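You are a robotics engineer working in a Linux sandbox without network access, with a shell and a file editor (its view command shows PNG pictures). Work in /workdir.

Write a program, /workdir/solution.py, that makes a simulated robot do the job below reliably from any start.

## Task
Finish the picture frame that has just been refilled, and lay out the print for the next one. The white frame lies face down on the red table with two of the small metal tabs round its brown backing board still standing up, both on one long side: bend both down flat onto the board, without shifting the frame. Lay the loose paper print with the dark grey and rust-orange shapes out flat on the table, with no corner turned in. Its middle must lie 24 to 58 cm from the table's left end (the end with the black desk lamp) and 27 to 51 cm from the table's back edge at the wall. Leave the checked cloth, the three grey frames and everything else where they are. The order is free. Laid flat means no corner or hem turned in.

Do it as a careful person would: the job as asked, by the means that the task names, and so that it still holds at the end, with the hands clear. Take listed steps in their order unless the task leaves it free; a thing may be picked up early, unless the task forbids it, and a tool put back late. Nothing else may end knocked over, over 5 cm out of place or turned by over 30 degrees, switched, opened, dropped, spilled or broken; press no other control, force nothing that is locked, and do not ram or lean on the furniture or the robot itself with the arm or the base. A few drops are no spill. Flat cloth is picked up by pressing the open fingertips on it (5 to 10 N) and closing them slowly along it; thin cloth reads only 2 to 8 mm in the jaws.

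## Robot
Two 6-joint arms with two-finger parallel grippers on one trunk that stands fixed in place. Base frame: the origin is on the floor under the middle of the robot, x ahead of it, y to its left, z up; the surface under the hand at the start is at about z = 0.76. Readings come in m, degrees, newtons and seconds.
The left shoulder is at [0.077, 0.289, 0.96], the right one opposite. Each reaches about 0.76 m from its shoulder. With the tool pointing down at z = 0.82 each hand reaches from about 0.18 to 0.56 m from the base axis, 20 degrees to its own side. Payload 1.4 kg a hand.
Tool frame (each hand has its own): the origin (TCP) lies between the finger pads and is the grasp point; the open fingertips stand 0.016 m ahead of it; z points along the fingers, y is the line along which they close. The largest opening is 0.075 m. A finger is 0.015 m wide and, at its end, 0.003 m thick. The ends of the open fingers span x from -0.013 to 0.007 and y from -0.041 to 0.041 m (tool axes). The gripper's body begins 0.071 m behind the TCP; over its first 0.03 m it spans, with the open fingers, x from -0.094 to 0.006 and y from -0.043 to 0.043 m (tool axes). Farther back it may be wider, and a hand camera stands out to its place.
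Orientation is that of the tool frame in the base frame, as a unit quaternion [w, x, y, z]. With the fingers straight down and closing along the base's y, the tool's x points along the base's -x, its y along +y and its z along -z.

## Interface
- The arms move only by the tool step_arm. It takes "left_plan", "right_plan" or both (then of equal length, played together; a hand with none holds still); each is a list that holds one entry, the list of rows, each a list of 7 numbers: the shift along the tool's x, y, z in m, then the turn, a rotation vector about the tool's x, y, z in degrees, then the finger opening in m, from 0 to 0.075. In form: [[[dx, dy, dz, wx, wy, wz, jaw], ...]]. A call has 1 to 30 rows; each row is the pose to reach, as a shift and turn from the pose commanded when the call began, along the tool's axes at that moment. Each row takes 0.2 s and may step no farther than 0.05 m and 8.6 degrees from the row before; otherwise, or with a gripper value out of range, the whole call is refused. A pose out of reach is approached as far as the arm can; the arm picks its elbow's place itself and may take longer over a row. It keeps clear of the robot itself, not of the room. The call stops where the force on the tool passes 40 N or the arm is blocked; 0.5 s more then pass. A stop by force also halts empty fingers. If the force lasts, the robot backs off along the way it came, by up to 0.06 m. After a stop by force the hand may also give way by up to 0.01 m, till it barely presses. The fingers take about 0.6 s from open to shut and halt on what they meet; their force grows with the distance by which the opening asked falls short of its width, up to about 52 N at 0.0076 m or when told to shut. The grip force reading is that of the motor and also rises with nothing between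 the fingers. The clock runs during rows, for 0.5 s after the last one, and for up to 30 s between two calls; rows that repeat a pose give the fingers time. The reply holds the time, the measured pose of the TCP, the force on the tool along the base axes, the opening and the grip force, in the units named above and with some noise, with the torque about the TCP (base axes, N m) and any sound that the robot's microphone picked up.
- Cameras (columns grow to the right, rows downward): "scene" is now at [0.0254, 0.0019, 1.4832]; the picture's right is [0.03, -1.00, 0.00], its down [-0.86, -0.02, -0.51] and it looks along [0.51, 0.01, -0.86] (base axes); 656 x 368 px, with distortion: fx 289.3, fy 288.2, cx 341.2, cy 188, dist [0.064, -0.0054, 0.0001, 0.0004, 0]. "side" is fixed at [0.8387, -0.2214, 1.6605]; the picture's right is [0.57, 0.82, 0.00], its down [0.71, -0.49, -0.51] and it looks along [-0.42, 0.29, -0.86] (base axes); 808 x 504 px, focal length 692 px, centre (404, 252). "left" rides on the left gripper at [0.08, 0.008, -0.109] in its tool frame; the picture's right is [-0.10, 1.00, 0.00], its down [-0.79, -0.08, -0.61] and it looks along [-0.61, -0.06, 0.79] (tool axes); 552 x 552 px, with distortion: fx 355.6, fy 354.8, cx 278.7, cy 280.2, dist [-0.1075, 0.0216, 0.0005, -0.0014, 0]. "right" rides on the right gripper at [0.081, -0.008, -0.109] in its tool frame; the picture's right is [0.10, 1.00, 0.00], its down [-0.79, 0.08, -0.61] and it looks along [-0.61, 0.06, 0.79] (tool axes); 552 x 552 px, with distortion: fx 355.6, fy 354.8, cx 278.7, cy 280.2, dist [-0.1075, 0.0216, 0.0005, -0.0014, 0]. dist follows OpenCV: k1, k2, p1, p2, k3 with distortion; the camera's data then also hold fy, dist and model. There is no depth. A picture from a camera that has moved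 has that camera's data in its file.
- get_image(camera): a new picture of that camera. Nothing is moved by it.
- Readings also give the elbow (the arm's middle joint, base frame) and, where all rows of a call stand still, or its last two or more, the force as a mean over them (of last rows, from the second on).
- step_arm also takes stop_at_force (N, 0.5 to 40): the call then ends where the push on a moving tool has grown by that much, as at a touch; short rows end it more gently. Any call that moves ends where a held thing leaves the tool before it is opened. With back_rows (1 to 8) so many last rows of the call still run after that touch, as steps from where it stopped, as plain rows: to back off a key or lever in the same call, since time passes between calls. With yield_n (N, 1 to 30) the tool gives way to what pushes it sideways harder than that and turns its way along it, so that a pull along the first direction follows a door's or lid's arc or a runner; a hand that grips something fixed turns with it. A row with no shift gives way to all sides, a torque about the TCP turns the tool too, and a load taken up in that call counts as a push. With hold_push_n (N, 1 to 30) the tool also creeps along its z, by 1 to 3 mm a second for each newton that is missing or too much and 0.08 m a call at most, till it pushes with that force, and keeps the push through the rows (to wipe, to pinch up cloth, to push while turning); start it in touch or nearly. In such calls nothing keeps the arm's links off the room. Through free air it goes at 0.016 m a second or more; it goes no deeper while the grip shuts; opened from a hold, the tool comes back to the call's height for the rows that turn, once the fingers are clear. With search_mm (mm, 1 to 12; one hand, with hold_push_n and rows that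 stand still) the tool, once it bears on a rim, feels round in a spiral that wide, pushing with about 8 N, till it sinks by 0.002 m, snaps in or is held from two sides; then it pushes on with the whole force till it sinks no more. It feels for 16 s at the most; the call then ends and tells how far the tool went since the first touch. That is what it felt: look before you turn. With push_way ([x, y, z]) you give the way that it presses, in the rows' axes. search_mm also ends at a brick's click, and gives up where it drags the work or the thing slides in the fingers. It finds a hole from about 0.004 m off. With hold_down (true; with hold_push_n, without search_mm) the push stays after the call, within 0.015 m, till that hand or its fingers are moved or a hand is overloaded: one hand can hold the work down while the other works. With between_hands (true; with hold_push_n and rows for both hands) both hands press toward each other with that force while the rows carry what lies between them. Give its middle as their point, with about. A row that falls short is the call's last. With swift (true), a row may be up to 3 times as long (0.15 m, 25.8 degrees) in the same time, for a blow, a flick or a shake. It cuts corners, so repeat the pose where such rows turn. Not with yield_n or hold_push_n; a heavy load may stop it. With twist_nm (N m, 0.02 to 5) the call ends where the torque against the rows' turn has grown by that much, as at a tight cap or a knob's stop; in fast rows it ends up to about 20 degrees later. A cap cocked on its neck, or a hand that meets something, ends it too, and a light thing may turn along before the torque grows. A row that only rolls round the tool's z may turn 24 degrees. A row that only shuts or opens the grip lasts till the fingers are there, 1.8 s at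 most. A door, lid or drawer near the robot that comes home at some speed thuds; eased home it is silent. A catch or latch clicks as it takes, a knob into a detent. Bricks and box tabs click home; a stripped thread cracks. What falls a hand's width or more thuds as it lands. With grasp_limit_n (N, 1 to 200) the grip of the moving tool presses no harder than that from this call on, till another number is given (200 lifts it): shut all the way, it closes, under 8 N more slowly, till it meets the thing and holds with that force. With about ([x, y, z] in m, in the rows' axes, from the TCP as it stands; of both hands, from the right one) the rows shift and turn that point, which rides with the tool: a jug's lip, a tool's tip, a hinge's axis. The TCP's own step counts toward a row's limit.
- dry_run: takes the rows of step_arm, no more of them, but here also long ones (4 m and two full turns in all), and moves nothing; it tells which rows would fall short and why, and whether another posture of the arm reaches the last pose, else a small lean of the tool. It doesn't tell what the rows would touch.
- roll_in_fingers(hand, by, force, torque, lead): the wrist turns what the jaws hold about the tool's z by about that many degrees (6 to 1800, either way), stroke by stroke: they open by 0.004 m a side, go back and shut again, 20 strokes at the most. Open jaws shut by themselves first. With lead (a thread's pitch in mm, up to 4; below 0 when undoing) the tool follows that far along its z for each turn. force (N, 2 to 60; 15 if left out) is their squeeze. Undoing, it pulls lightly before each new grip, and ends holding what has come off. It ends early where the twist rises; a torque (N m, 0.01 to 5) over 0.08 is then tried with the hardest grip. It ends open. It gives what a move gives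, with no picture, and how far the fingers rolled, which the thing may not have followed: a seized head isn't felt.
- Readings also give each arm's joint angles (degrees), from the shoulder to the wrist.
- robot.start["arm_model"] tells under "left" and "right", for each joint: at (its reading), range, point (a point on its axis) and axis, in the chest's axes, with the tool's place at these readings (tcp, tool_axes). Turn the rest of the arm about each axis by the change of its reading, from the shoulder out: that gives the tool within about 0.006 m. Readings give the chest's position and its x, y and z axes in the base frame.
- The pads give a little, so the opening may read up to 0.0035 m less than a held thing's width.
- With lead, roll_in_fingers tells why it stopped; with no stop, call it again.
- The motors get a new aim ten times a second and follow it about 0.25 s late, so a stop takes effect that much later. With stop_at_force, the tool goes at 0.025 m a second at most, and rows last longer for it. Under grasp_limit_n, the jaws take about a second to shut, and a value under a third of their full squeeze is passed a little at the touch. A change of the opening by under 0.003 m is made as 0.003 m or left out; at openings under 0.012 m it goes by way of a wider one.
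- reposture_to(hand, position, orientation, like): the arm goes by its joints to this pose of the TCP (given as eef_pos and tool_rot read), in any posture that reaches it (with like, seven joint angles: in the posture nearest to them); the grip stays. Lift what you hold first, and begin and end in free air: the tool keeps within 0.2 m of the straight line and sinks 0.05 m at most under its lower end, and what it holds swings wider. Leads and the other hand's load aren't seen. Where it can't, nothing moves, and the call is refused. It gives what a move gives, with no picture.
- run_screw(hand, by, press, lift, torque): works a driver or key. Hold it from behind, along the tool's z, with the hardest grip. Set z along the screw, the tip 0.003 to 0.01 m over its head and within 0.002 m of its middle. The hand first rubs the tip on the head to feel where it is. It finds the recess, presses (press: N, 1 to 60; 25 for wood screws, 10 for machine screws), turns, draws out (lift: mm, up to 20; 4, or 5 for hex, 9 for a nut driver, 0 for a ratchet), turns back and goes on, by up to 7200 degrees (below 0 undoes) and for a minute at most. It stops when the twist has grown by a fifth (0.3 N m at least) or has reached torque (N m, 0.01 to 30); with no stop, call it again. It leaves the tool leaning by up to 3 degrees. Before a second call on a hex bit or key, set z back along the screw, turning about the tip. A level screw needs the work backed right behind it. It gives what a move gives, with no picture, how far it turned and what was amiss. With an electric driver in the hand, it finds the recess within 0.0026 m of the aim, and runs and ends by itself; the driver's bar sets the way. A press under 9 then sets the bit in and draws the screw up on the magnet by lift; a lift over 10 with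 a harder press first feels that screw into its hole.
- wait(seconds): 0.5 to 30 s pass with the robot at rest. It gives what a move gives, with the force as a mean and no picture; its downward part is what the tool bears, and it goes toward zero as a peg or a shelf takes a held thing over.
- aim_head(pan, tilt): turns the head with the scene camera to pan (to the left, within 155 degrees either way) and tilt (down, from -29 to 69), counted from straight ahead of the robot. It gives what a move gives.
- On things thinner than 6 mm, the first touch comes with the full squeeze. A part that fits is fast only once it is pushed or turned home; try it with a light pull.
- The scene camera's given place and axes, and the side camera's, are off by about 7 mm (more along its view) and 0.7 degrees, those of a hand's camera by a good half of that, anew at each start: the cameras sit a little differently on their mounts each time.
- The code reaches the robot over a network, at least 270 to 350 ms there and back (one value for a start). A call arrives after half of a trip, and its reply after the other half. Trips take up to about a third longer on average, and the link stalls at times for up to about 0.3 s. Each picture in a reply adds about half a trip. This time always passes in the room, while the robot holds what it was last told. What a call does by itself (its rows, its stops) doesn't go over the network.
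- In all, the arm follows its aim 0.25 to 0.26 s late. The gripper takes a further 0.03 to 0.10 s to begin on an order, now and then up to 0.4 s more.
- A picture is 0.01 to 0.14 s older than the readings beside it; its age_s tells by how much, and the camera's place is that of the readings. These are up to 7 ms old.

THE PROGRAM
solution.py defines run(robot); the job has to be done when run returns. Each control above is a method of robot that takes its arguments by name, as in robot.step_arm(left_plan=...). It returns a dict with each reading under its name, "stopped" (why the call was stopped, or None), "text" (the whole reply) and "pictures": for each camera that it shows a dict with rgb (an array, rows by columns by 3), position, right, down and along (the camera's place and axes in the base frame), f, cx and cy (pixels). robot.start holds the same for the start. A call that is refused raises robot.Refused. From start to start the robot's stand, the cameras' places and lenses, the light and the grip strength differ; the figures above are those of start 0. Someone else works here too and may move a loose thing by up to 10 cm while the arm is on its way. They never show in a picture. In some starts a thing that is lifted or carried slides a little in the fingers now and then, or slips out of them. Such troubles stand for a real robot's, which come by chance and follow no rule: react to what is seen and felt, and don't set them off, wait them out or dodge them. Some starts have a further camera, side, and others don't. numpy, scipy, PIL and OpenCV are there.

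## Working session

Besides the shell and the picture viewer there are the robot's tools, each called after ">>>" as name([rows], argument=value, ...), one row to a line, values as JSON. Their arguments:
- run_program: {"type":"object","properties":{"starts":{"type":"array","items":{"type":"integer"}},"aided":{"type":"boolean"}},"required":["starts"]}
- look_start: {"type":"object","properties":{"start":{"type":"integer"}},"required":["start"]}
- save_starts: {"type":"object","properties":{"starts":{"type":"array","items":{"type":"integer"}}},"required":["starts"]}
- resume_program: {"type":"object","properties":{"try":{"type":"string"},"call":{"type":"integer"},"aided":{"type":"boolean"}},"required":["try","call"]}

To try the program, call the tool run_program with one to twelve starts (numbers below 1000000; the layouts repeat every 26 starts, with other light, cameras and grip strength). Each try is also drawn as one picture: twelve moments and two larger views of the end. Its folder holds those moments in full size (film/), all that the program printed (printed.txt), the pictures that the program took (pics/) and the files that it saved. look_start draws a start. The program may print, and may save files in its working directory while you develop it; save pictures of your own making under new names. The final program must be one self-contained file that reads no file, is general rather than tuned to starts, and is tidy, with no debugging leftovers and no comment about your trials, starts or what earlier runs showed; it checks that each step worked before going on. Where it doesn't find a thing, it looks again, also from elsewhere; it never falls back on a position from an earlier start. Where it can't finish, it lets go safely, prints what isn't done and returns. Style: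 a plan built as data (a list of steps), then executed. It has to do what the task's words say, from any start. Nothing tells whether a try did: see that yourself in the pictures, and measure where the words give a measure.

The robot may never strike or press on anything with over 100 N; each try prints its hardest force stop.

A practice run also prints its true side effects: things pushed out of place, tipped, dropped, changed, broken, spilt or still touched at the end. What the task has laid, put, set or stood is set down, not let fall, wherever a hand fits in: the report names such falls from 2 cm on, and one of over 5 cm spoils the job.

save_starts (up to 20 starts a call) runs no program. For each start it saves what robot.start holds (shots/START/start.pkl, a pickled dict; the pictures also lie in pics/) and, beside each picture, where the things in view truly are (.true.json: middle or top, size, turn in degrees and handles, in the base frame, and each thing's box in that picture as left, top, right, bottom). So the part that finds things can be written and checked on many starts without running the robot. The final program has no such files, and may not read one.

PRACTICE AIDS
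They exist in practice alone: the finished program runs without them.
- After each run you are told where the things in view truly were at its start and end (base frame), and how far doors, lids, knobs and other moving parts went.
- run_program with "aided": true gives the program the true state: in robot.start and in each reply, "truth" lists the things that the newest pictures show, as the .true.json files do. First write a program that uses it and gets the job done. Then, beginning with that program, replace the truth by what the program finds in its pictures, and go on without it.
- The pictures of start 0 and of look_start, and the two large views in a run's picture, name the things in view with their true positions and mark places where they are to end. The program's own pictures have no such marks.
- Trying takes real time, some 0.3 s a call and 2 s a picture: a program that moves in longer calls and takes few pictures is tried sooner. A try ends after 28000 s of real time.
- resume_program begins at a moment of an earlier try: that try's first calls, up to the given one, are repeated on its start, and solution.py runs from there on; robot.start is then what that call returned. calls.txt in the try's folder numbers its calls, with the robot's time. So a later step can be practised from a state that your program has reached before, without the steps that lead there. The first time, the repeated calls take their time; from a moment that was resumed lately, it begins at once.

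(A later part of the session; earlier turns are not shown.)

>>> run_program(starts=[30004,41237,52871,63310,74455,85102,96783,107640,218399,329051,430772,541986])

```text
start 30004: the program ran to its end; ended at 178 s after 125 calls; force stops 0; side effects: none; picture: runs/038_start30004/film.png
truly, at the start (base frame, m): rust abstract print middle [0.711, 0.019, 0.761], its own corners [[0.567, 0.131, 0.761], [0.557, -0.079, 0.761], [0.854, -0.092, 0.761], [0.864, 0.118, 0.761]], 100% lying open; near left table part top [0.615, 0.32, 0.76], turned -90.0 degrees; white frame lower left tab middle [0.375, -0.234, 0.779], turned to 90.0 degrees (shut 0.0, open 92.0); white frame bottom tab middle [0.306, -0.34, 0.772], turned to -0.0 degrees (shut 0.0, open 92.0); white frame backing board middle [0.45, -0.34, 0.77], turned -90.0 degrees; white frame pane middle [0.45, -0.34, 0.768], turned -90.0 degrees; white picture frame middle [0.45, -0.34, 0.768], turned -90.0 degrees; white frame lower right tab middle [0.375, -0.44, 0.772], turned to -0.0 degrees (shut 0.0, open 92.0); right table drawer middle [0.447, -0.183, 0.671], slid to 0.0 (shut 0.0, open 0.34); checked cloth middle [0.599, -0.132, 0.766], its own corners [[0.664, -0.178, 0.765], [0.681, -0.206, 0.763], [0.686, -0.2, 0.761], [0.602, -0.121, 0.77]], 26% lying open; white frame upper right tab middle [0.525, -0.44, 0.772], turned to -0.0 degrees (shut 0.0, open 92.0)
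truly, at the end (base frame, m): rust abstract print middle [0.597, 0.232, 0.76], its own corners [[0.51, 0.392, 0.76], [0.417, 0.203, 0.76], [0.684, 0.072, 0.76], [0.777, 0.261, 0.761]], 100% lying open; near left table part top [0.615, 0.32, 0.76], turned -90.0 degrees; white frame lower left tab middle [0.377, -0.236, 0.772], turned to -0.0 degrees (shut 0.0, open 92.0); white frame lower right tab middle [0.375, -0.437, 0.772], turned to -0.0 degrees (shut 0.0, open 92.0); white frame bottom tab middle [0.307, -0.336, 0.772], turned to -0.0 degrees (shut 0.0, open 92.0); white frame backing board middle [0.45, -0.338, 0.77], turned -90.0 degrees; white picture frame middle [0.451, -0.337, 0.768], turned -90.0 degrees; left table drawer middle [0.447, 0.39, 0.671], slid to 0.0 (shut 0.0, open 0.34); spray bottle middle [0.53, 0.65, 0.895], turned -80.0 degrees; dry-wipe marker middle [0.576, 0.546, 0.769], turned -108.0 degrees
truly, parts that move: white frame lower left tab turns from 0 (shut) to 92 (open) degrees: 90 at the start, -0 to 90 on the way, -0 at the end; white frame bottom tab turns from 0 (shut) to 92 (open) degrees: -0 at the start, -0 to -0 on the way, -0 at the end; white frame lower right tab turns from 0 (shut) to 92 (open) degrees: -0 at the start, -0 to -0 on the way, -0 at the end; right table drawer slides from 0 (shut) to 340 (open) mm: 0 at the start, 0 to 0 on the way, 0 at the end; white frame upper right tab turns from 0 (shut) to 92 (open) degrees: -0 at the start, -0 to -0 on the way, -0 at the end; left table drawer slides from 0 (shut) to 340 (open) mm: 0 at the start, 0 to 0 on the way, 0 at the end; spray bottle trigger turns from 0 (shut) to 20 (open) degrees: -0 at the start, -0 to -0 on the way, -0 at the end; white frame top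 tab turns from 0 (shut) to 92 (open) degrees: -0 at the start, -0 to -0 on the way, -0 at the end
press the far tab flat: the fingertips cannot be brought to the tab
Done.

start 41237: the program ran to its end; ended at 123 s after 122 calls; force stops 0; side effects: none; picture: runs/038_start41237/film.png
truly, at the start (base frame, m): rust abstract print middle [0.611, -0.031, 0.761], its own corners [[0.467, 0.081, 0.761], [0.457, -0.129, 0.761], [0.754, -0.142, 0.761], [0.764, 0.068, 0.761]], 100% lying open; near left table part top [0.515, 0.27, 0.76], turned -90.0 degrees; white frame upper left tab middle [0.425, -0.284, 0.779], turned to 90.0 degrees (shut 0.0, open 92.0); white frame backing board middle [0.35, -0.39, 0.77], turned -90.0 degrees; white frame pane middle [0.35, -0.39, 0.768], turned -90.0 degrees; white picture frame middle [0.35, -0.39, 0.768], turned -90.0 degrees; checked cloth middle [0.499, -0.182, 0.766], its own corners [[0.564, -0.228, 0.765], [0.581, -0.256, 0.763], [0.586, -0.25, 0.761], [0.502, -0.171, 0.77]], 26% lying open; white frame upper right tab middle [0.425, -0.49, 0.772], turned to -0.0 degrees (shut 0.0, open 92.0); white frame top tab middle [0.494, -0.435, 0.772], turned to -0.0 degrees (shut 0.0, open 92.0)
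truly, at the end (base frame, m): rust abstract print middle [0.611, -0.031, 0.761], its own corners [[0.467, 0.081, 0.761], [0.457, -0.129, 0.761], [0.754, -0.142, 0.761], [0.764, 0.068, 0.761]], 100% lying open; near left table part top [0.515, 0.27, 0.76], turned -90.0 degrees; white frame upper left tab middle [0.425, -0.284, 0.779], turned to 90.0 degrees (shut 0.0, open 92.0); white frame lower left tab middle [0.275, -0.284, 0.779], turned to 90.0 degrees (shut 0.0, open 92.0); white frame lower right tab middle [0.275, -0.49, 0.772], turned to -0.0 degrees (shut 0.0, open 92.0); white frame bottom tab middle [0.206, -0.39, 0.772], turned to -0.0 degrees (shut 0.0, open 92.0); white frame backing board middle [0.35, -0.39, 0.77], turned -90.0 degrees; white frame pane middle [0.35, -0.39, 0.768], turned -90.0 degrees; white picture frame middle [0.35, -0.39, 0.768], turned -90.0 degrees; white frame upper right tab middle [0.425, -0.49, 0.772], turned to -0.0 degrees (shut 0.0, open 92.0); spray bottle trigger middle [0.424, 0.636, 0.985], turned to -0.0 degrees (shut 0.0, open 20.0); spray bottle middle [0.43, 0.6, 0.895], turned -80.0 degrees; white frame top tab middle [0.494, -0.435, 0.772], turned to -0.0 degrees (shut 0.0, open 92.0); dry-wipe marker middle [0.476, 0.496, 0.769], turned -108.0 degrees; marker cap middle [0.525, 0.48, 0.769], turned -108.0 degrees; tumbler middle [0.58, 0.51, 0.806], turned -90.0 degrees
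truly, parts that move: white frame upper left tab turns from 0 (shut) to 92 (open) degrees: 90 at the start, 90 to 90 on the way, 90 at the end; white frame upper right tab turns from 0 (shut) to 92 (open) degrees: -0 at the start, -0 to -0 on the way, -0 at the end; white frame top tab turns from 0 (shut) to 92 (open) degrees: -0 at the start, -0 to -0 on the way, -0 at the end; spray bottle trigger turns from 0 (shut) to 20 (open) degrees: -0 at the start, -0 to -0 on the way, -0 at the end; white frame lower left tab turns from 0 (shut) to 92 (open) degrees: 90 at the start, 90 to 90 on the way, 90 at the end; white frame lower right tab turns from 0 (shut) to 92 (open) degrees: -0 at the start, -0 to -0 on the way, -0 at the end; white frame bottom tab turns from 0 (shut) to 92 (open) degrees: -0 at the start, -0 to -0 on the way, -0 at the end
find the two standing tabs: the white frame is not to be seen
find the two standing tabs: the white frame is not to be seen
find the two standing tabs: the white frame is not to be seen
find the two standing tabs: the white frame is not to be seen
tip the far tab over: that tab has not been found
tip the far tab over: that tab has not been found
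tip the far tab over: that tab has not been found
tip the far tab over: that tab has not been found
press the far tab flat: that tab has not been found
press the far tab flat: that tab has not been found
press the far tab flat: that tab has not been found
press the far tab flat: that tab has not been found
tip the near tab over: that tab has not been found
tip the near tab over: that tab has not been found
tip the near tab over: that tab has not been found
tip the near tab over: that tab has not been found
press the near tab flat: that tab has not been found
press the near tab flat: that tab has not been found
press the near tab flat: that tab has not been found
press the near tab flat: that tab has not been found
slide the print to its place: the table's outline is not to be seen
slide the print to its place: the table's outline is not to be seen
slide the print to its place: the table's outline is not to be seen
slide the print to its place: the table's outline is not to be seen
see that the print lies flat: the print is not to be seen
see that the print lies flat: the print is not to be seen
see that the print lies flat: the print is not to be seen
see that the print lies flat: the print is not to be seen
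Not done: find the two standing tabs; tip the far tab over; press the far tab flat; tip the near tab over; press the near tab flat; see that the frame has kept its place; slide the print to its place; see that the print lies flat

start 52871: the program ran to its end; ended at 138 s after 99 calls; force stops 0; side effects: none; picture: runs/038_start52871/film.png
truly, at the start (base frame, m): rust abstract print middle [0.611, -0.031, 0.761], its own corners [[0.467, 0.081, 0.761], [0.457, -0.129, 0.761], [0.754, -0.142, 0.761], [0.764, 0.068, 0.761]], 100% lying open; near left table part top [0.515, 0.27, 0.76], turned -90.0 degrees; white frame upper left tab middle [0.425, -0.284, 0.779], turned to 90.0 degrees (shut 0.0, open 92.0); white frame backing board middle [0.35, -0.39, 0.77], turned -90.0 degrees; white picture frame middle [0.35, -0.39, 0.768], turned -90.0 degrees; checked cloth middle [0.499, -0.182, 0.766], its own corners [[0.564, -0.228, 0.765], [0.581, -0.256, 0.763], [0.586, -0.25, 0.761], [0.502, -0.171, 0.77]], 26% lying open; white frame hanger ring middle [0.467, -0.39, 0.773], turned to -0.0 degrees (shut 0.0, open 165.0); white frame lower right tab middle [0.275, -0.49, 0.772], turned to -0.0 degrees (shut 0.0, open 92.0); white frame top tab middle [0.494, -0.435, 0.772], turned to -0.0 degrees (shut 0.0, open 92.0); white frame upper right tab middle [0.425, -0.49, 0.772], turned to -0.0 degrees (shut 0.0, open 92.0)
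truly, at the end (base frame, m): rust abstract print middle [0.535, 0.23, 0.76], its own corners [[0.38, 0.327, 0.76], [0.392, 0.117, 0.76], [0.689, 0.134, 0.76], [0.677, 0.343, 0.761]], 100% lying open; near left table part top [0.515, 0.27, 0.76], turned -90.0 degrees; white frame upper left tab middle [0.424, -0.288, 0.772], turned to -0.0 degrees (shut 0.0, open 92.0); white frame lower left tab middle [0.274, -0.288, 0.772], turned to -0.0 degrees (shut 0.0, open 92.0); white frame lower right tab middle [0.274, -0.489, 0.772], turned to -0.0 degrees (shut 0.0, open 92.0); white frame bottom tab middle [0.204, -0.388, 0.772], turned to -0.0 degrees (shut 0.0, open 92.0); white frame backing board middle [0.349, -0.388, 0.77], turned -90.0 degrees; white frame pane middle [0.349, -0.388, 0.768], turned -90.0 degrees; white picture frame middle [0.349, -0.388, 0.768], turned -90.0 degrees; white frame upper right tab middle [0.424, -0.489, 0.772], turned to -0.0 degrees (shut 0.0, open 92.0); spray bottle middle [0.43, 0.6, 0.895], turned -80.0 degrees; dry-wipe marker middle [0.476, 0.496, 0.769], turned -108.0 degrees; marker cap middle [0.525, 0.48, 0.769], turned -108.0 degrees; tumbler middle [0.58, 0.51, 0.806], turned -90.0 degrees; checked cloth middle [0.499, -0.182, 0.766], its own corners [[0.564, -0.228, 0.765], [0.581, -0.256, 0.763], [0.586, -0.25, 0.761], [0.502, -0.171, 0.77]], 26% lying open
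truly, parts that move: white frame upper left tab turns from 0 (shut) to 92 (open) degrees: 90 at the start, -0 to 90 on the way, -0 at the end; white frame hanger ring turns from 0 (shut) to 165 (open) degrees: -0 at the start, -0 to -0 on the way, -0 at the end; white frame lower right tab turns from 0 (shut) to 92 (open) degrees: -0 at the start, -0 to -0 on the way, -0 at the end; white frame top tab turns from 0 (shut) to 92 (open) degrees: -0 at the start, -0 to -0 on the way, -0 at the end; white frame upper right tab turns from 0 (shut) to 92 (open) degrees: -0 at the start, -0 to -0 on the way, -0 at the end; spray bottle trigger turns from 0 (shut) to 20 (open) degrees: -0 at the start, -0 to -0 on the way, -0 at the end; white frame lower left tab turns from 0 (shut) to 92 (open) degrees: 90 at the start, -0 to 90 on the way, -0 at the end; white frame bottom tab turns from 0 (shut) to 92 (open) degrees: -0 at the start, -0 to -0 on the way, -0 at the end
Done.

start 63310: the program ran to its end; ended at 145 s after 103 calls; force stops 0; side effects: none; picture: runs/038_start63310/film.png
truly, at the start (base frame, m): rust abstract print middle [0.711, 0.019, 0.761], its own corners [[0.567, 0.131, 0.761], [0.557, -0.079, 0.761], [0.854, -0.092, 0.761], [0.864, 0.118, 0.761]], 100% lying open; near left table part top [0.615, 0.32, 0.76], turned -90.0 degrees; white frame lower left tab middle [0.375, -0.234, 0.779], turned to 90.0 degrees (shut 0.0, open 92.0); white frame bottom tab middle [0.306, -0.34, 0.772], turned to -0.0 degrees (shut 0.0, open 92.0); white frame backing board middle [0.45, -0.34, 0.77], turned -90.0 degrees; white picture frame middle [0.45, -0.34, 0.768], turned -90.0 degrees; right table drawer middle [0.447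, -0.183, 0.671], slid to 0.0 (shut 0.0, open 0.34); white frame lower right tab middle [0.375, -0.44, 0.772], turned to -0.0 degrees (shut 0.0, open 92.0); checked cloth middle [0.599, -0.132, 0.766], its own corners [[0.664, -0.178, 0.765], [0.681, -0.206, 0.763], [0.686, -0.2, 0.761], [0.602, -0.121, 0.77]], 26% lying open; white frame upper right tab middle [0.525, -0.44, 0.772], turned to -0.0 degrees (shut 0.0, open 92.0)
truly, at the end (base frame, m): rust abstract print middle [0.645, 0.291, 0.76], its own corners [[0.497, 0.397, 0.76], [0.496, 0.187, 0.76], [0.793, 0.186, 0.76], [0.794, 0.396, 0.761]], 100% lying open; near left table part top [0.615, 0.32, 0.76], turned -90.0 degrees; white frame upper left tab middle [0.525, -0.238, 0.772], turned to -0.0 degrees (shut 0.0, open 92.0); white frame lower left tab middle [0.375, -0.238, 0.772], turned to -0.0 degrees (shut 0.0, open 92.0); white frame bottom tab middle [0.306, -0.339, 0.772], turned to -0.0 degrees (shut 0.0, open 92.0); white frame backing board middle [0.449, -0.34, 0.77], turned -90.0 degrees; white picture frame middle [0.451, -0.339, 0.768], turned -90.0 degrees; left table drawer middle [0.447, 0.39, 0.671], slid to 0.0 (shut 0.0, open 0.34); spray bottle middle [0.53, 0.65, 0.895], turned -80.0 degrees; dry-wipe marker middle [0.576, 0.546, 0.769], turned -108.0 degrees
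truly, parts that move: white frame lower left tab turns from 0 (shut) to 92 (open) degrees: 90 at the start, -0 to 90 on the way, -0 at the end; white frame bottom tab turns from 0 (shut) to 92 (open) degrees: -0 at the start, -0 to -0 on the way, -0 at the end; right table drawer slides from 0 (shut) to 340 (open) mm: 0 at the start, 0 to 0 on the way, 0 at the end; white frame lower right tab turns from 0 (shut) to 92 (open) degrees: -0 at the start, -0 to -0 on the way, -0 at the end; white frame upper right tab turns from 0 (shut) to 92 (open) degrees: -0 at the start, -0 to -0 on the way, -0 at the end; left table drawer slides from 0 (shut) to 340 (open) mm: 0 at the start, 0 to 0 on the way, 0 at the end; spray bottle trigger turns from 0 (shut) to 20 (open) degrees: -0 at the start, -0 to -0 on the way, -0 at the end; white frame top tab turns from 0 (shut) to 92 (open) degrees: -0 at the start, -0 to -0 on the way, -0 at the end
Done.

start 74455: the program ran to its end; ended at 150 s after 109 calls; force stops 0; side effects: none; picture: runs/038_start74455/film.png
truly, at the start (base frame, m): rust abstract print middle [0.611, -0.031, 0.761], its own corners [[0.467, 0.081, 0.761], [0.457, -0.129, 0.761], [0.754, -0.142, 0.761], [0.764, 0.068, 0.761]], 100% lying open; near left table part top [0.515, 0.27, 0.76], turned -90.0 degrees; white frame upper left tab middle [0.425, -0.284, 0.779], turned to 90.0 degrees (shut 0.0, open 92.0); white frame lower left tab middle [0.275, -0.284, 0.779], turned to 90.0 degrees (shut 0.0, open 92.0); white frame backing board middle [0.35, -0.39, 0.77], turned -90.0 degrees; white frame pane middle [0.35, -0.39, 0.768], turned -90.0 degrees; white picture frame middle [0.35, -0.39, 0.768], turned -90.0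 degrees; white frame hanger ring middle [0.467, -0.39, 0.773], turned to -0.0 degrees (shut 0.0, open 165.0); white frame lower right tab middle [0.275, -0.49, 0.772], turned to -0.0 degrees (shut 0.0, open 92.0); white frame upper right tab middle [0.425, -0.49, 0.772], turned to -0.0 degrees (shut 0.0, open 92.0); white frame top tab middle [0.494, -0.435, 0.772], turned to -0.0 degrees (shut 0.0, open 92.0); checked cloth middle [0.499, -0.182, 0.766], its own corners [[0.564, -0.228, 0.765], [0.581, -0.256, 0.763], [0.586, -0.25, 0.761], [0.502, -0.171, 0.77]], 26% lying open
truly, at the end (base frame, m): rust abstract print middle [0.536, 0.247, 0.76], its own corners [[0.392, 0.358, 0.76], [0.383, 0.148, 0.76], [0.68, 0.136, 0.76], [0.688, 0.346, 0.761]], 100% lying open; near left table part top [0.515, 0.27, 0.76], turned -90.0 degrees; white frame upper left tab middle [0.423, -0.289, 0.772], turned to -0.0 degrees (shut 0.0, open 92.0); white frame lower left tab middle [0.273, -0.29, 0.772], turned to -0.0 degrees (shut 0.0, open 92.0); white frame lower right tab middle [0.275, -0.49, 0.772], turned to -0.0 degrees (shut 0.0, open 92.0); white frame bottom tab middle [0.205, -0.391, 0.772], turned to -0.0 degrees (shut 0.0, open 92.0); white frame backing board middle [0.349, -0.389, 0.77], turned -90.0 degrees; white frame pane middle [0.349, -0.389, 0.768], turned -90.0 degrees; white picture frame middle [0.349, -0.39, 0.768], turned -90.0 degrees; white frame upper right tab middle [0.425, -0.489, 0.772], turned to -0.0 degrees (shut 0.0, open 92.0); white frame hanger ring middle [0.466, -0.388, 0.773], turned to -0.0 degrees (shut 0.0, open 165.0); spray bottle middle [0.43, 0.6, 0.895], turned -80.0 degrees; white frame top tab middle [0.494, -0.433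, 0.772], turned to -0.0 degrees (shut 0.0, open 92.0); dry-wipe marker middle [0.476, 0.496, 0.769], turned -108.0 degrees; marker cap middle [0.525, 0.48, 0.769], turned -108.0 degrees; tumbler middle [0.58, 0.51, 0.806], turned -90.0 degrees
truly, parts that move: white frame upper left tab turns from 0 (shut) to 92 (open) degrees: 90 at the start, -0 to 90.1 on the way, -0 at the end; white frame lower left tab turns from 0 (shut) to 92 (open) degrees: 90 at the start, -0 to 90 on the way, -0 at the end; white frame hanger ring turns from 0 (shut) to 165 (open) degrees: -0 at the start, -0 to -0 on the way, -0 at the end; white frame lower right tab turns from 0 (shut) to 92 (open) degrees: -0 at the start, -0 to -0 on the way, -0 at the end; white frame upper right tab turns from 0 (shut) to 92 (open) degrees: -0 at the start, -0 to -0 on the way, -0 at the end; white frame top tab turns from 0 (shut) to 92 (open) degrees: -0 at the start, -0 to -0 on the way, -0 at the end; spray bottle trigger turns from 0 (shut) to 20 (open) degrees: -0 at the start, -0 to -0 on the way, -0 at the end; white frame bottom tab turns from 0 (shut) to 92 (open) degrees: -0 at the start, -0 to -0 on the way, -0 at the end
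Done.

start 85102: the program ran to its end; ended at 149 s after 105 calls; force stops 0; side effects: none; picture: runs/038_start85102/film.png
truly, at the start (base frame, m): rust abstract print middle [0.611, -0.031, 0.761], its own corners [[0.467, 0.081, 0.761], [0.457, -0.129, 0.761], [0.754, -0.142, 0.761], [0.764, 0.068, 0.761]], 100% lying open; near left table part top [0.515, 0.27, 0.76], turned -90.0 degrees; white frame upper left tab middle [0.425, -0.284, 0.779], turned to 90.0 degrees (shut 0.0, open 92.0); white frame backing board middle [0.35, -0.39, 0.77], turned -90.0 degrees; white frame pane middle [0.35, -0.39, 0.768], turned -90.0 degrees; white picture frame middle [0.35, -0.39, 0.768], turned -90.0 degrees; white frame bottom tab middle [0.206, -0.39, 0.772], turned to -0.0 degrees (shut 0.0, open 92.0); checked cloth middle [0.499, -0.182, 0.766], its own corners [[0.564, -0.228, 0.765], [0.581, -0.256, 0.763], [0.586, -0.25, 0.761], [0.502, -0.171, 0.77]], 26% lying open; white frame hanger ring middle [0.467, -0.39, 0.773], turned to -0.0 degrees (shut 0.0, open 165.0); white frame lower right tab middle [0.275, -0.49, 0.772], turned to -0.0 degrees (shut 0.0, open 92.0); white frame top tab middle [0.494, -0.435, 0.772], turned to -0.0 degrees (shut 0.0, open 92.0); white frame upper right tab middle [0.425, -0.49, 0.772], turned to -0.0 degrees (shut 0.0, open 92.0)
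truly, at the end (base frame, m): rust abstract print middle [0.542, 0.239, 0.76], its own corners [[0.396, 0.347, 0.76], [0.391, 0.137, 0.76], [0.688, 0.131, 0.76], [0.692, 0.341, 0.761]], 100% lying open; near left table part top [0.515, 0.27, 0.76], turned -90.0 degrees; white frame upper left tab middle [0.425, -0.289, 0.772], turned to -0.0 degrees (shut 0.0, open 92.0); white frame lower left tab middle [0.275, -0.29, 0.772], turned to -0.0 degrees (shut 0.0, open 92.0); white frame lower right tab middle [0.276, -0.491, 0.772], turned to -0.0 degrees (shut 0.0, open 92.0); white frame bottom tab middle [0.206, -0.391, 0.772], turned to -0.0 degrees (shut 0.0, open 92.0); white frame backing board middle [0.35, -0.39, 0.77], turned -90.0 degrees; white frame pane middle [0.351, -0.39, 0.768], turned -90.0 degrees; white picture frame middle [0.351, -0.39, 0.768], turned -90.0 degrees; white frame upper right tab middle [0.426, -0.49, 0.772], turned to -0.0 degrees (shut 0.0, open 92.0); spray bottle middle [0.43, 0.6, 0.895], turned -80.0 degrees; dry-wipe marker middle [0.476, 0.496, 0.769], turned -108.0 degrees; marker cap middle [0.525, 0.48, 0.769], turned -108.0 degrees; tumbler middle [0.58, 0.51, 0.806], turned -90.0 degrees; checked cloth middle [0.499, -0.182, 0.766], its own corners [[0.564, -0.228, 0.765], [0.581, -0.256, 0.763], [0.586, -0.25, 0.761], [0.502, -0.171, 0.77]], 26% lying open
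truly, parts that move: white frame upper left tab turns from 0 (shut) to 92 (open) degrees: 90 at the start, -0 to 90 on the way, -0 at the end; white frame bottom tab turns from 0 (shut) to 92 (open) degrees: -0 at the start, -0 to -0 on the way, -0 at the end; white frame hanger ring turns from 0 (shut) to 165 (open) degrees: -0 at the start, -0 to -0 on the way, -0 at the end; white frame lower right tab turns from 0 (shut) to 92 (open) degrees: -0 at the start, -0 to -0 on the way, -0 at the end; white frame top tab turns from 0 (shut) to 92 (open) degrees: -0 at the start, -0 to -0 on the way, -0 at the end; white frame upper right tab turns from 0 (shut) to 92 (open) degrees: -0 at the start, -0 to -0 on the way, -0 at the end; spray bottle trigger turns from 0 (shut) to 20 (open) degrees: -0 at the start, -0 to -0 on the way, -0 at the end; white frame lower left tab turns from 0 (shut) to 92 (open) degrees: 90 at the start, -0 to 90 on the way, -0 at the end
Done.

start 96783: the program ran to its end; ended at 172 s after 122 calls; force stops 0; side effects: none; picture: runs/038_start96783/film.png
truly, at the start (base frame, m): rust abstract print middle [0.661, -0.031, 0.761], its own corners [[0.517, 0.081, 0.761], [0.507, -0.129, 0.761], [0.804, -0.142, 0.761], [0.814, 0.068, 0.761]], 100% lying open; near left table part top [0.565, 0.27, 0.76], turned -90.0 degrees; white frame upper left tab middle [0.475, -0.284, 0.779], turned to 90.0 degrees (shut 0.0, open 92.0); white frame bottom tab middle [0.256, -0.39, 0.772], turned to -0.0 degrees (shut 0.0, open 92.0); white frame backing board middle [0.4, -0.39, 0.77], turned -90.0 degrees; white frame pane middle [0.4, -0.39, 0.768], turned -90.0 degrees; white picture frame middle [0.4, -0.39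, 0.768], turned -90.0 degrees; right table drawer middle [0.397, -0.233, 0.671], slid to 0.0 (shut 0.0, open 0.34); checked cloth middle [0.549, -0.182, 0.766], its own corners [[0.614, -0.228, 0.765], [0.631, -0.256, 0.763], [0.636, -0.25, 0.761], [0.552, -0.171, 0.77]], 26% lying open; white frame upper right tab middle [0.475, -0.49, 0.772], turned to -0.0 degrees (shut 0.0, open 92.0); white frame top tab middle [0.544, -0.435, 0.772], turned to -0.0 degrees (shut 0.0, open 92.0)
truly, at the end (base frame, m): rust abstract print middle [0.585, 0.232, 0.76], its own corners [[0.443, 0.345, 0.76], [0.431, 0.136, 0.76], [0.728, 0.119, 0.76], [0.74, 0.328, 0.761]], 100% lying open; near left table part top [0.565, 0.27, 0.76], turned -90.0 degrees; white frame upper left tab middle [0.474, -0.291, 0.772], turned to -0.0 degrees (shut 0.0, open 92.0); white frame lower left tab middle [0.324, -0.29, 0.772], turned to -0.0 degrees (shut 0.0, open 92.0); white frame bottom tab middle [0.254, -0.39, 0.772], turned to -0.0 degrees (shut 0.0, open 92.0); white frame lower right tab middle [0.322, -0.491, 0.772], turned to -0.0 degrees (shut 0.0, open 92.0); white frame backing board middle [0.397, -0.391, 0.77], turned -90.0 degrees; white picture frame middle [0.398, -0.391, 0.768], turned -90.0 degrees; spray bottle middle [0.48, 0.6, 0.895], turned -80.0 degrees; left table drawer middle [0.397, 0.34, 0.671], slid to 0.0 (shut 0.0, open 0.34); dry-wipe marker middle [0.526, 0.496, 0.769], turned -108.0 degrees; marker cap middle [0.575, 0.48, 0.769], turned -108.0 degrees; right table drawer middle [0.397, -0.233, 0.671], slid to 0.0 (shut 0.0, open 0.34)
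truly, parts that move: white frame upper left tab turns from 0 (shut) to 92 (open) degrees: 90 at the start, -0 to 90 on the way, -0 at the end; white frame bottom tab turns from 0 (shut) to 92 (open) degrees: -0 at the start, -0 to -0 on the way, -0 at the end; right table drawer slides from 0 (shut) to 340 (open) mm: 0 at the start, 0 to 0 on the way, 0 at the end; white frame upper right tab turns from 0 (shut) to 92 (open) degrees: -0 at the start, -0 to -0 on the way, -0 at the end; white frame top tab turns from 0 (shut) to 92 (open) degrees: -0 at the start, -0 to -0 on the way, -0 at the end; left table drawer slides from 0 (shut) to 340 (open) mm: 0 at the start, 0 to 0 on the way, 0 at the end; white frame lower left tab turns from 0 (shut) to 92 (open) degrees: 90 at the start, -0 to 90 on the way, -0 at the end; white frame lower right tab turns from 0 (shut) to 92 (open) degrees: -0 at the start, -0 to -0 on the way, -0 at the end
Done.

start 107640: the program ran to its end; ended at 160 s after 112 calls; force stops 0; side effects: none; picture: runs/038_start107640/film.png
truly, at the start (base frame, m): rust abstract print middle [0.711, 0.019, 0.761], its own corners [[0.567, 0.131, 0.761], [0.557, -0.079, 0.761], [0.854, -0.092, 0.761], [0.864, 0.118, 0.761]], 100% lying open; near left table part top [0.615, 0.32, 0.76], turned -90.0 degrees; white frame lower left tab middle [0.375, -0.234, 0.779], turned to 90.0 degrees (shut 0.0, open 92.0); white frame bottom tab middle [0.306, -0.34, 0.772], turned to -0.0 degrees (shut 0.0, open 92.0); white frame backing board middle [0.45, -0.34, 0.77], turned -90.0 degrees; white frame pane middle [0.45, -0.34, 0.768], turned -90.0 degrees; white picture frame middle [0.45, -0.34, 0.768], turned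 -90.0 degrees; white frame lower right tab middle [0.375, -0.44, 0.772], turned to -0.0 degrees (shut 0.0, open 92.0); right table drawer middle [0.447, -0.183, 0.671], slid to 0.0 (shut 0.0, open 0.34); checked cloth middle [0.599, -0.132, 0.766], its own corners [[0.664, -0.178, 0.765], [0.681, -0.206, 0.763], [0.686, -0.2, 0.761], [0.602, -0.121, 0.77]], 26% lying open; white frame upper right tab middle [0.525, -0.44, 0.772], turned to -0.0 degrees (shut 0.0, open 92.0)
truly, at the end (base frame, m): rust abstract print middle [0.635, 0.279, 0.76], its own corners [[0.49, 0.388, 0.76], [0.485, 0.178, 0.76], [0.781, 0.171, 0.76], [0.786, 0.381, 0.761]], 100% lying open; near left table part top [0.615, 0.32, 0.76], turned -90.0 degrees; white frame lower left tab middle [0.375, -0.239, 0.772], turned to -0.0 degrees (shut 0.0, open 92.0); white frame bottom tab middle [0.306, -0.34, 0.772], turned to -0.0 degrees (shut 0.0, open 92.0); white frame backing board middle [0.448, -0.34, 0.77], turned -90.0 degrees; white picture frame middle [0.45, -0.339, 0.768], turned -90.0 degrees; left table drawer middle [0.447, 0.39, 0.671], slid to 0.0 (shut 0.0, open 0.34); spray bottle middle [0.53, 0.65, 0.895], turned -80.0 degrees; dry-wipe marker middle [0.576, 0.546, 0.769], turned -108.0 degrees
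truly, parts that move: white frame lower left tab turns from 0 (shut) to 92 (open) degrees: 90 at the start, -0 to 90 on the way, -0 at the end; white frame bottom tab turns from 0 (shut) to 92 (open) degrees: -0 at the start, -0 to -0 on the way, -0 at the end; white frame lower right tab turns from 0 (shut) to 92 (open) degrees: -0 at the start, -0 to -0 on the way, -0 at the end; right table drawer slides from 0 (shut) to 340 (open) mm: 0 at the start, 0 to 0 on the way, 0 at the end; white frame upper right tab turns from 0 (shut) to 92 (open) degrees: -0 at the start, -0 to -0 on the way, -0 at the end; left table drawer slides from 0 (shut) to 340 (open) mm: 0 at the start, 0 to 0 on the way, 0 at the end; spray bottle trigger turns from 0 (shut) to 20 (open) degrees: -0 at the start, -0 to -0 on the way, -0 at the end; white frame hanger ring turns from 0 (shut) to 165 (open) degrees: -0 at the start, -0 to -0 on the way, -0 at the end
Done.

start 218399: the program ran to its end; ended at 149 s after 107 calls; force stops 0; side effects: none; picture: runs/038_start218399/film.png
truly, at the start (base frame, m): rust abstract print middle [0.661, -0.031, 0.761], its own corners [[0.517, 0.081, 0.761], [0.507, -0.129, 0.761], [0.804, -0.142, 0.761], [0.814, 0.068, 0.761]], 100% lying open; near left table part top [0.565, 0.27, 0.76], turned -90.0 degrees; white frame upper left tab middle [0.475, -0.284, 0.779], turned to 90.0 degrees (shut 0.0, open 92.0); white frame bottom tab middle [0.256, -0.39, 0.772], turned to -0.0 degrees (shut 0.0, open 92.0); white frame backing board middle [0.4, -0.39, 0.77], turned -90.0 degrees; white frame pane middle [0.4, -0.39, 0.768], turned -90.0 degrees; white picture frame middle [0.4, -0.39, 0.768], turned -90.0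 degrees; white frame lower right tab middle [0.325, -0.49, 0.772], turned to -0.0 degrees (shut 0.0, open 92.0); checked cloth middle [0.549, -0.182, 0.766], its own corners [[0.614, -0.228, 0.765], [0.631, -0.256, 0.763], [0.636, -0.25, 0.761], [0.552, -0.171, 0.77]], 26% lying open; white frame upper right tab middle [0.475, -0.49, 0.772], turned to -0.0 degrees (shut 0.0, open 92.0)
truly, at the end (base frame, m): rust abstract print middle [0.586, 0.225, 0.76], its own corners [[0.443, 0.337, 0.76], [0.432, 0.128, 0.76], [0.729, 0.113, 0.76], [0.739, 0.322, 0.761]], 100% lying open; near left table part top [0.565, 0.27, 0.76], turned -90.0 degrees; white frame upper left tab middle [0.474, -0.289, 0.772], turned to -0.0 degrees (shut 0.0, open 92.0); white frame lower left tab middle [0.324, -0.288, 0.772], turned to -0.0 degrees (shut 0.0, open 92.0); white frame bottom tab middle [0.255, -0.388, 0.772], turned to -0.0 degrees (shut 0.0, open 92.0); white frame lower right tab middle [0.324, -0.489, 0.772], turned to -0.0 degrees (shut 0.0, open 92.0); white frame backing board middle [0.399, -0.388, 0.77], turned -90.0 degrees; white frame pane middle [0.399, -0.388, 0.768], turned -90.0 degrees; white picture frame middle [0.399, -0.389, 0.768], turned -90.0 degrees; spray bottle middle [0.48, 0.6, 0.895], turned -80.0 degrees; dry-wipe marker middle [0.526, 0.496, 0.769], turned -108.0 degrees; marker cap middle [0.575, 0.48, 0.769], turned -108.0 degrees; right table drawer middle [0.397, -0.233, 0.671], slid to 0.0 (shut 0.0, open 0.34)
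truly, parts that move: white frame upper left tab turns from 0 (shut) to 92 (open) degrees: 90 at the start, -0 to 90 on the way, -0 at the end; white frame bottom tab turns from 0 (shut) to 92 (open) degrees: -0 at the start, -0 to -0 on the way, -0 at the end; white frame lower right tab turns from 0 (shut) to 92 (open) degrees: -0 at the start, -0 to -0 on the way, -0 at the end; white frame upper right tab turns from 0 (shut) to 92 (open) degrees: -0 at the start, -0 to -0 on the way, -0 at the end; spray bottle trigger turns from 0 (shut) to 20 (open) degrees: -0 at the start, -0 to -0 on the way, -0 at the end; white frame lower left tab turns from 0 (shut) to 92 (open) degrees: 90 at the start, -0 to 90 on the way, -0 at the end; white frame hanger ring turns from 0 (shut) to 165 (open) degrees: -0 at the start, -0 to -0 on the way, -0 at the end; white frame top tab turns from 0 (shut) to 92 (open) degrees: -0 at the start, -0 to -0 on the way, -0 at the end
Done.

start 329051: the program ran to its end; ended at 151 s after 106 calls; force stops 0; side effects: none; picture: runs/038_start329051/film.png
truly, at the start (base frame, m): rust abstract print middle [0.661, -0.031, 0.761], its own corners [[0.517, 0.081, 0.761], [0.507, -0.129, 0.761], [0.804, -0.142, 0.761], [0.814, 0.068, 0.761]], 100% lying open; near left table part top [0.565, 0.27, 0.76], turned -90.0 degrees; white frame lower left tab middle [0.325, -0.284, 0.779], turned to 90.0 degrees (shut 0.0, open 92.0); white frame bottom tab middle [0.256, -0.39, 0.772], turned to -0.0 degrees (shut 0.0, open 92.0); white frame backing board middle [0.4, -0.39, 0.77], turned -90.0 degrees; white frame pane middle [0.4, -0.39, 0.768], turned -90.0 degrees; white picture frame middle [0.4, -0.39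, 0.768], turned -90.0 degrees; checked cloth middle [0.549, -0.182, 0.766], its own corners [[0.614, -0.228, 0.765], [0.631, -0.256, 0.763], [0.636, -0.25, 0.761], [0.552, -0.171, 0.77]], 26% lying open; right table drawer middle [0.397, -0.233, 0.671], slid to 0.0 (shut 0.0, open 0.34); white frame lower right tab middle [0.325, -0.49, 0.772], turned to -0.0 degrees (shut 0.0, open 92.0); white frame upper right tab middle [0.475, -0.49, 0.772], turned to -0.0 degrees (shut 0.0, open 92.0)
truly, at the end (base frame, m): rust abstract print middle [0.578, 0.215, 0.76], its own corners [[0.437, 0.331, 0.76], [0.422, 0.121, 0.76], [0.718, 0.099, 0.76], [0.733, 0.309, 0.761]], 100% lying open; near left table part top [0.565, 0.27, 0.76], turned -90.0 degrees; white frame upper left tab middle [0.476, -0.29, 0.772], turned to -0.0 degrees (shut 0.0, open 92.0); white frame lower left tab middle [0.326, -0.29, 0.772], turned to -0.0 degrees (shut 0.0, open 92.0); white frame bottom tab middle [0.256, -0.39, 0.772], turned to -0.0 degrees (shut 0.0, open 92.0); white frame lower right tab middle [0.325, -0.49, 0.772], turned to -0.0 degrees (shut 0.0, open 92.0); white frame backing board middle [0.401, -0.391, 0.77], turned -90.0 degrees; white frame pane middle [0.401, -0.391, 0.768], turned -90.0 degrees; white picture frame middle [0.401, -0.39, 0.768], turned -90.0 degrees; spray bottle middle [0.48, 0.6, 0.895], turned -80.0 degrees; dry-wipe marker middle [0.526, 0.496, 0.769], turned -108.0 degrees; right table drawer middle [0.397, -0.233, 0.671], slid to 0.0 (shut 0.0, open 0.34); marker cap middle [0.575, 0.48, 0.769], turned -108.0 degrees
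truly, parts that move: white frame lower left tab turns from 0 (shut) to 92 (open) degrees: 90 at the start, -0 to 90 on the way, -0 at the end; white frame bottom tab turns from 0 (shut) to 92 (open) degrees: -0 at the start, -0 to -0 on the way, -0 at the end; right table drawer slides from 0 (shut) to 340 (open) mm: 0 at the start, 0 to 0 on the way, 0 at the end; white frame lower right tab turns from 0 (shut) to 92 (open) degrees: -0 at the start, -0 to -0 on the way, -0 at the end; white frame upper right tab turns from 0 (shut) to 92 (open) degrees: -0 at the start, -0 to -0 on the way, -0 at the end; spray bottle trigger turns from 0 (shut) to 20 (open) degrees: -0 at the start, -0 to -0 on the way, -0 at the end; left table drawer slides from 0 (shut) to 340 (open) mm: 0 at the start, 0 to 0 on the way, 0 at the end; white frame hanger ring turns from 0 (shut) to 165 (open) degrees: -0 at the start, -0 to -0 on the way, -0 at the end
Done.

start 430772: the program ran to its end; ended at 141 s after 106 calls; force stops 0; side effects: none; picture: runs/038_start430772/film.png
truly, at the start (base frame, m): rust abstract print middle [0.611, -0.031, 0.761], its own corners [[0.467, 0.081, 0.761], [0.457, -0.129, 0.761], [0.754, -0.142, 0.761], [0.764, 0.068, 0.761]], 100% lying open; near left table part top [0.515, 0.27, 0.76], turned -90.0 degrees; white frame upper left tab middle [0.425, -0.284, 0.779], turned to 90.0 degrees (shut 0.0, open 92.0); white frame backing board middle [0.35, -0.39, 0.77], turned -90.0 degrees; white frame pane middle [0.35, -0.39, 0.768], turned -90.0 degrees; white picture frame middle [0.35, -0.39, 0.768], turned -90.0 degrees; white frame bottom tab middle [0.206, -0.39, 0.772], turned to -0.0 degrees (shut 0.0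, open 92.0); white frame hanger ring middle [0.467, -0.39, 0.773], turned to -0.0 degrees (shut 0.0, open 165.0); checked cloth middle [0.499, -0.182, 0.766], its own corners [[0.564, -0.228, 0.765], [0.581, -0.256, 0.763], [0.586, -0.25, 0.761], [0.502, -0.171, 0.77]], 26% lying open; white frame top tab middle [0.494, -0.435, 0.772], turned to -0.0 degrees (shut 0.0, open 92.0); white frame upper right tab middle [0.425, -0.49, 0.772], turned to -0.0 degrees (shut 0.0, open 92.0)
truly, at the end (base frame, m): rust abstract print middle [0.539, 0.239, 0.76], its own corners [[0.387, 0.34, 0.76], [0.393, 0.13, 0.76], [0.69, 0.138, 0.76], [0.684, 0.348, 0.761]], 100% lying open; near left table part top [0.515, 0.27, 0.76], turned -90.0 degrees; white frame upper left tab middle [0.424, -0.289, 0.772], turned to -0.0 degrees (shut 0.0, open 92.0); white frame lower left tab middle [0.274, -0.288, 0.772], turned to -0.0 degrees (shut 0.0, open 92.0); white frame lower right tab middle [0.274, -0.489, 0.772], turned to -0.0 degrees (shut 0.0, open 92.0); white frame bottom tab middle [0.205, -0.389, 0.772], turned to -0.0 degrees (shut 0.0, open 92.0); white frame backing board middle [0.348, -0.39, 0.77], turned -90.0 degrees; white frame pane middle [0.349, -0.389, 0.768], turned -90.0 degrees; white picture frame middle [0.349, -0.389, 0.768], turned -90.0 degrees; white frame upper right tab middle [0.424, -0.49, 0.772], turned to -0.0 degrees (shut 0.0, open 92.0); spray bottle middle [0.43, 0.6, 0.895], turned -80.0 degrees; dry-wipe marker middle [0.476, 0.496, 0.769], turned -108.0 degrees; marker cap middle [0.525, 0.48, 0.769], turned -108.0 degrees; tumbler middle [0.58, 0.51, 0.806], turned -90.0 degrees; checked cloth middle [0.499, -0.182, 0.766], its own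 corners [[0.564, -0.228, 0.765], [0.581, -0.256, 0.763], [0.586, -0.25, 0.761], [0.502, -0.171, 0.77]], 26% lying open
truly, parts that move: white frame upper left tab turns from 0 (shut) to 92 (open) degrees: 90 at the start, -0 to 90 on the way, -0 at the end; white frame bottom tab turns from 0 (shut) to 92 (open) degrees: -0 at the start, -0 to -0 on the way, -0 at the end; white frame hanger ring turns from 0 (shut) to 165 (open) degrees: -0 at the start, -0 to -0 on the way, -0 at the end; white frame top tab turns from 0 (shut) to 92 (open) degrees: -0 at the start, -0 to -0 on the way, -0 at the end; white frame upper right tab turns from 0 (shut) to 92 (open) degrees: -0 at the start, -0 to -0 on the way, -0 at the end; spray bottle trigger turns from 0 (shut) to 20 (open) degrees: -0 at the start, -0 to -0 on the way, -0 at the end; white frame lower left tab turns from 0 (shut) to 92 (open) degrees: 90 at the start, -0 to 90 on the way, -0 at the end; white frame lower right tab turns from 0 (shut) to 92 (open) degrees: -0 at the start, -0 to -0 on the way, -0 at the end
Done.

start 541986: the program ran to its end; ended at 161 s after 117 calls; force stops 0; side effects: none; picture: runs/038_start541986/film.png
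truly, at the start (base frame, m): rust abstract print middle [0.661, -0.031, 0.761], its own corners [[0.517, 0.081, 0.761], [0.507, -0.129, 0.761], [0.804, -0.142, 0.761], [0.814, 0.068, 0.761]], 100% lying open; near left table part top [0.565, 0.27, 0.76], turned -90.0 degrees; white frame bottom tab middle [0.256, -0.39, 0.772], turned to -0.0 degrees (shut 0.0, open 92.0); white frame backing board middle [0.4, -0.39, 0.77], turned -90.0 degrees; white frame pane middle [0.4, -0.39, 0.768], turned -90.0 degrees; white picture frame middle [0.4, -0.39, 0.768], turned -90.0 degrees; white frame lower right tab middle [0.325, -0.49, 0.772], turned to -0.0 degrees (shut 0.0, open 92.0); right table drawer middle [0.397, -0.233, 0.671], slid to 0.0 (shut 0.0, open 0.34); white frame hanger ring middle [0.517, -0.39, 0.773], turned to -0.0 degrees (shut 0.0, open 165.0); checked cloth middle [0.549, -0.182, 0.766], its own corners [[0.614, -0.228, 0.765], [0.631, -0.256, 0.763], [0.636, -0.25, 0.761], [0.552, -0.171, 0.77]], 26% lying open; white frame upper right tab middle [0.475, -0.49, 0.772], turned to -0.0 degrees (shut 0.0, open 92.0); left table drawer middle [0.397, 0.34, 0.671], slid to 0.0 (shut 0.0, open 0.34)
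truly, at the end (base frame, m): rust abstract print middle [0.569, 0.209, 0.76], its own corners [[0.452, 0.349, 0.76], [0.398, 0.146, 0.76], [0.685, 0.07, 0.76], [0.739, 0.273, 0.761]], 100% lying open; near left table part top [0.565, 0.27, 0.76], turned -90.0 degrees; white frame upper left tab middle [0.475, -0.29, 0.772], turned to -0.0 degrees (shut 0.0, open 92.0); white frame lower left tab middle [0.325, -0.289, 0.772], turned to -0.0 degrees (shut 0.0, open 92.0); white frame bottom tab middle [0.255, -0.389, 0.772], turned to -0.0 degrees (shut 0.0, open 92.0); white frame lower right tab middle [0.324, -0.489, 0.772], turned to -0.0 degrees (shut 0.0, open 92.0); white frame backing board middle [0.4, -0.389, 0.77], turned -90.0 degrees; white picture frame middle [0.4, -0.39, 0.768], turned -90.0 degrees; spray bottle middle [0.48, 0.6, 0.895], turned -80.0 degrees; white frame hanger ring middle [0.517, -0.39, 0.773], turned to -0.0 degrees (shut 0.0, open 165.0); left table drawer middle [0.397, 0.34, 0.671], slid to 0.0 (shut 0.0, open 0.34); dry-wipe marker middle [0.526, 0.496, 0.769], turned -108.0 degrees; marker cap middle [0.575, 0.48, 0.769], turned -108.0 degrees; right table drawer middle [0.397, -0.233, 0.671], slid to 0.0 (shut 0.0, open 0.34)
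truly, parts that move: white frame bottom tab turns from 0 (shut) to 92 (open) degrees: -0 at the start, -0 to -0 on the way, -0 at the end; white frame lower right tab turns from 0 (shut) to 92 (open) degrees: -0 at the start, -0 to -0 on the way, -0 at the end; right table drawer slides from 0 (shut) to 340 (open) mm: 0 at the start, 0 to 0 on the way, 0 at the end; white frame hanger ring turns from 0 (shut) to 165 (open) degrees: -0 at the start, -0 to -0 on the way, -0 at the end; white frame upper right tab turns from 0 (shut) to 92 (open) degrees: -0 at the start, -0 to -0 on the way, -0 at the end; left table drawer slides from 0 (shut) to 340 (open) mm: 0 at the start, 0 to 0 on the way, 0 at the end; spray bottle trigger turns from 0 (shut) to 20 (open) degrees: -0 at the start, -0 to -0 on the way, -0 at the end; white frame lower left tab turns from 0 (shut) to 92 (open) degrees: 90 at the start, -0 to 90 on the way, -0 at the end
Done.
```

```bash
cd /workdir; ls; ls runs/038_start41237 runs/038_start41237/pics; cat runs/038_start41237/printed.txt; wc prog.py
```

```text
__pycache__
ce.py
ce2.py
ce3.py
ce4.py
chk.py
close.pkl
cs.pkl
cs.py
cv_.py
dev.py
devwrap.py
exp_pinch.py
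fr.py
fv.py
kin.py
mont.py
ov.py
ov2.py
p_head.py
pics
pm.py
prog.py
prog_try.py
prog_v1.py
prog_v2.py
prog_v3.py
prog_v4.py
prog_v5.py
prog_v6.py
prog_v7.py
prog_v8.py
prog_v9.py
ps.py
reach2.py
replay.py
runs
shots
sm.py
solution.py
solution_dev.py
start0
summ.py
sv.py
t1.py
t2.py
t3.py
t4.py
t5.py
t6.py
t7.py
t8.py
t9.py
v
vis.py
runs/038_start41237:
calls.txt
film
film.png
pics
printed.txt
solution.py

runs/038_start41237/pics:
000_left.json
000_left.png
000_right.json
000_right.png
000_scene.json
000_scene.png
000_side.json
000_side.png
005_scene.json
005_scene.png
007_scene.json
007_scene.png
009_scene.json
009_scene.png
011_scene.json
011_scene.png
013_scene.json
013_scene.png
015_scene.json
015_scene.png
017_scene.json
017_scene.png
019_scene.json
019_scene.png
021_scene.json
021_scene.png
023_scene.json
023_scene.png
025_scene.json
025_scene.png
027_scene.json
027_scene.png
029_scene.json
029_scene.png
031_scene.json
031_scene.png
033_scene.json
033_scene.png
035_scene.json
035_scene.png
037_scene.json
037_scene.png
039_scene.json
039_scene.png
041_scene.json
041_scene.png
043_scene.json
043_scene.png
045_scene.json
045_scene.png
047_scene.json
047_scene.png
049_scene.json
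049_scene.png
051_scene.json
051_scene.png
053_scene.json
053_scene.png
055_scene.json
055_scene.png
057_scene.json
057_scene.png
059_scene.json
059_scene.png
061_scene.json
061_scene.png
063_scene.json
063_scene.png
065_scene.json
065_scene.png
067_scene.json
067_scene.png
069_scene.json
069_scene.png
071_scene.json
071_scene.png
073_scene.json
073_scene.png
075_scene.json
075_scene.png
077_scene.json
077_scene.png
079_scene.json
079_scene.png
081_scene.json
081_scene.png
083_scene.json
083_scene.png
085_scene.json
085_scene.png
087_scene.json
087_scene.png
089_scene.json
089_scene.png
091_scene.json
091_scene.png
093_scene.json
093_scene.png
095_scene.json
095_scene.png
097_scene.json
097_scene.png
099_scene.json
099_scene.png
101_scene.json
101_scene.png
103_scene.json
103_scene.png
105_scene.json
105_scene.png
107_scene.json
107_scene.png
109_scene.json
109_scene.png
111_scene.json
111_scene.png
113_scene.json
113_scene.png
115_scene.json
115_scene.png
117_scene.json
117_scene.png
119_scene.json
119_scene.png
121_scene.json
121_scene.png
123_scene.json
123_scene.png
find the two standing tabs: the white frame is not to be seen
find the two standing tabs: the white frame is not to be seen
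find the two standing tabs: the white frame is not to be seen
find the two standing tabs: the white frame is not to be seen
tip the far tab over: that tab has not been found
tip the far tab over: that tab has not been found
tip the far tab over: that tab has not been found
tip the far tab over: that tab has not been found
press the far tab flat: that tab has not been found
press the far tab flat: that tab has not been found
press the far tab flat: that tab has not been found
press the far tab flat: that tab has not been found
tip the near tab over: that tab has not been found
tip the near tab over: that tab has not been found
tip the near tab over: that tab has not been found
tip the near tab over: that tab has not been found
press the near tab flat: that tab has not been found
press the near tab flat: that tab has not been found
press the near tab flat: that tab has not been found
press the near tab flat: that tab has not been found
slide the print to its place: the table's outline is not to be seen
slide the print to its place: the table's outline is not to be seen
slide the print to its place: the table's outline is not to be seen
slide the print to its place: the table's outline is not to be seen
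see that the print lies flat: the print is not to be seen
see that the print lies flat: the print is not to be seen
see that the print lies flat: the print is not to be seen
see that the print lies flat: the print is not to be seen
Not done: find the two standing tabs; tip the far tab over; press the far tab flat; tip the near tab over; press the near tab flat; see that the frame has kept its place; slide the print to its place; see that the print lies flat
  882  4659 39247 prog.py
```

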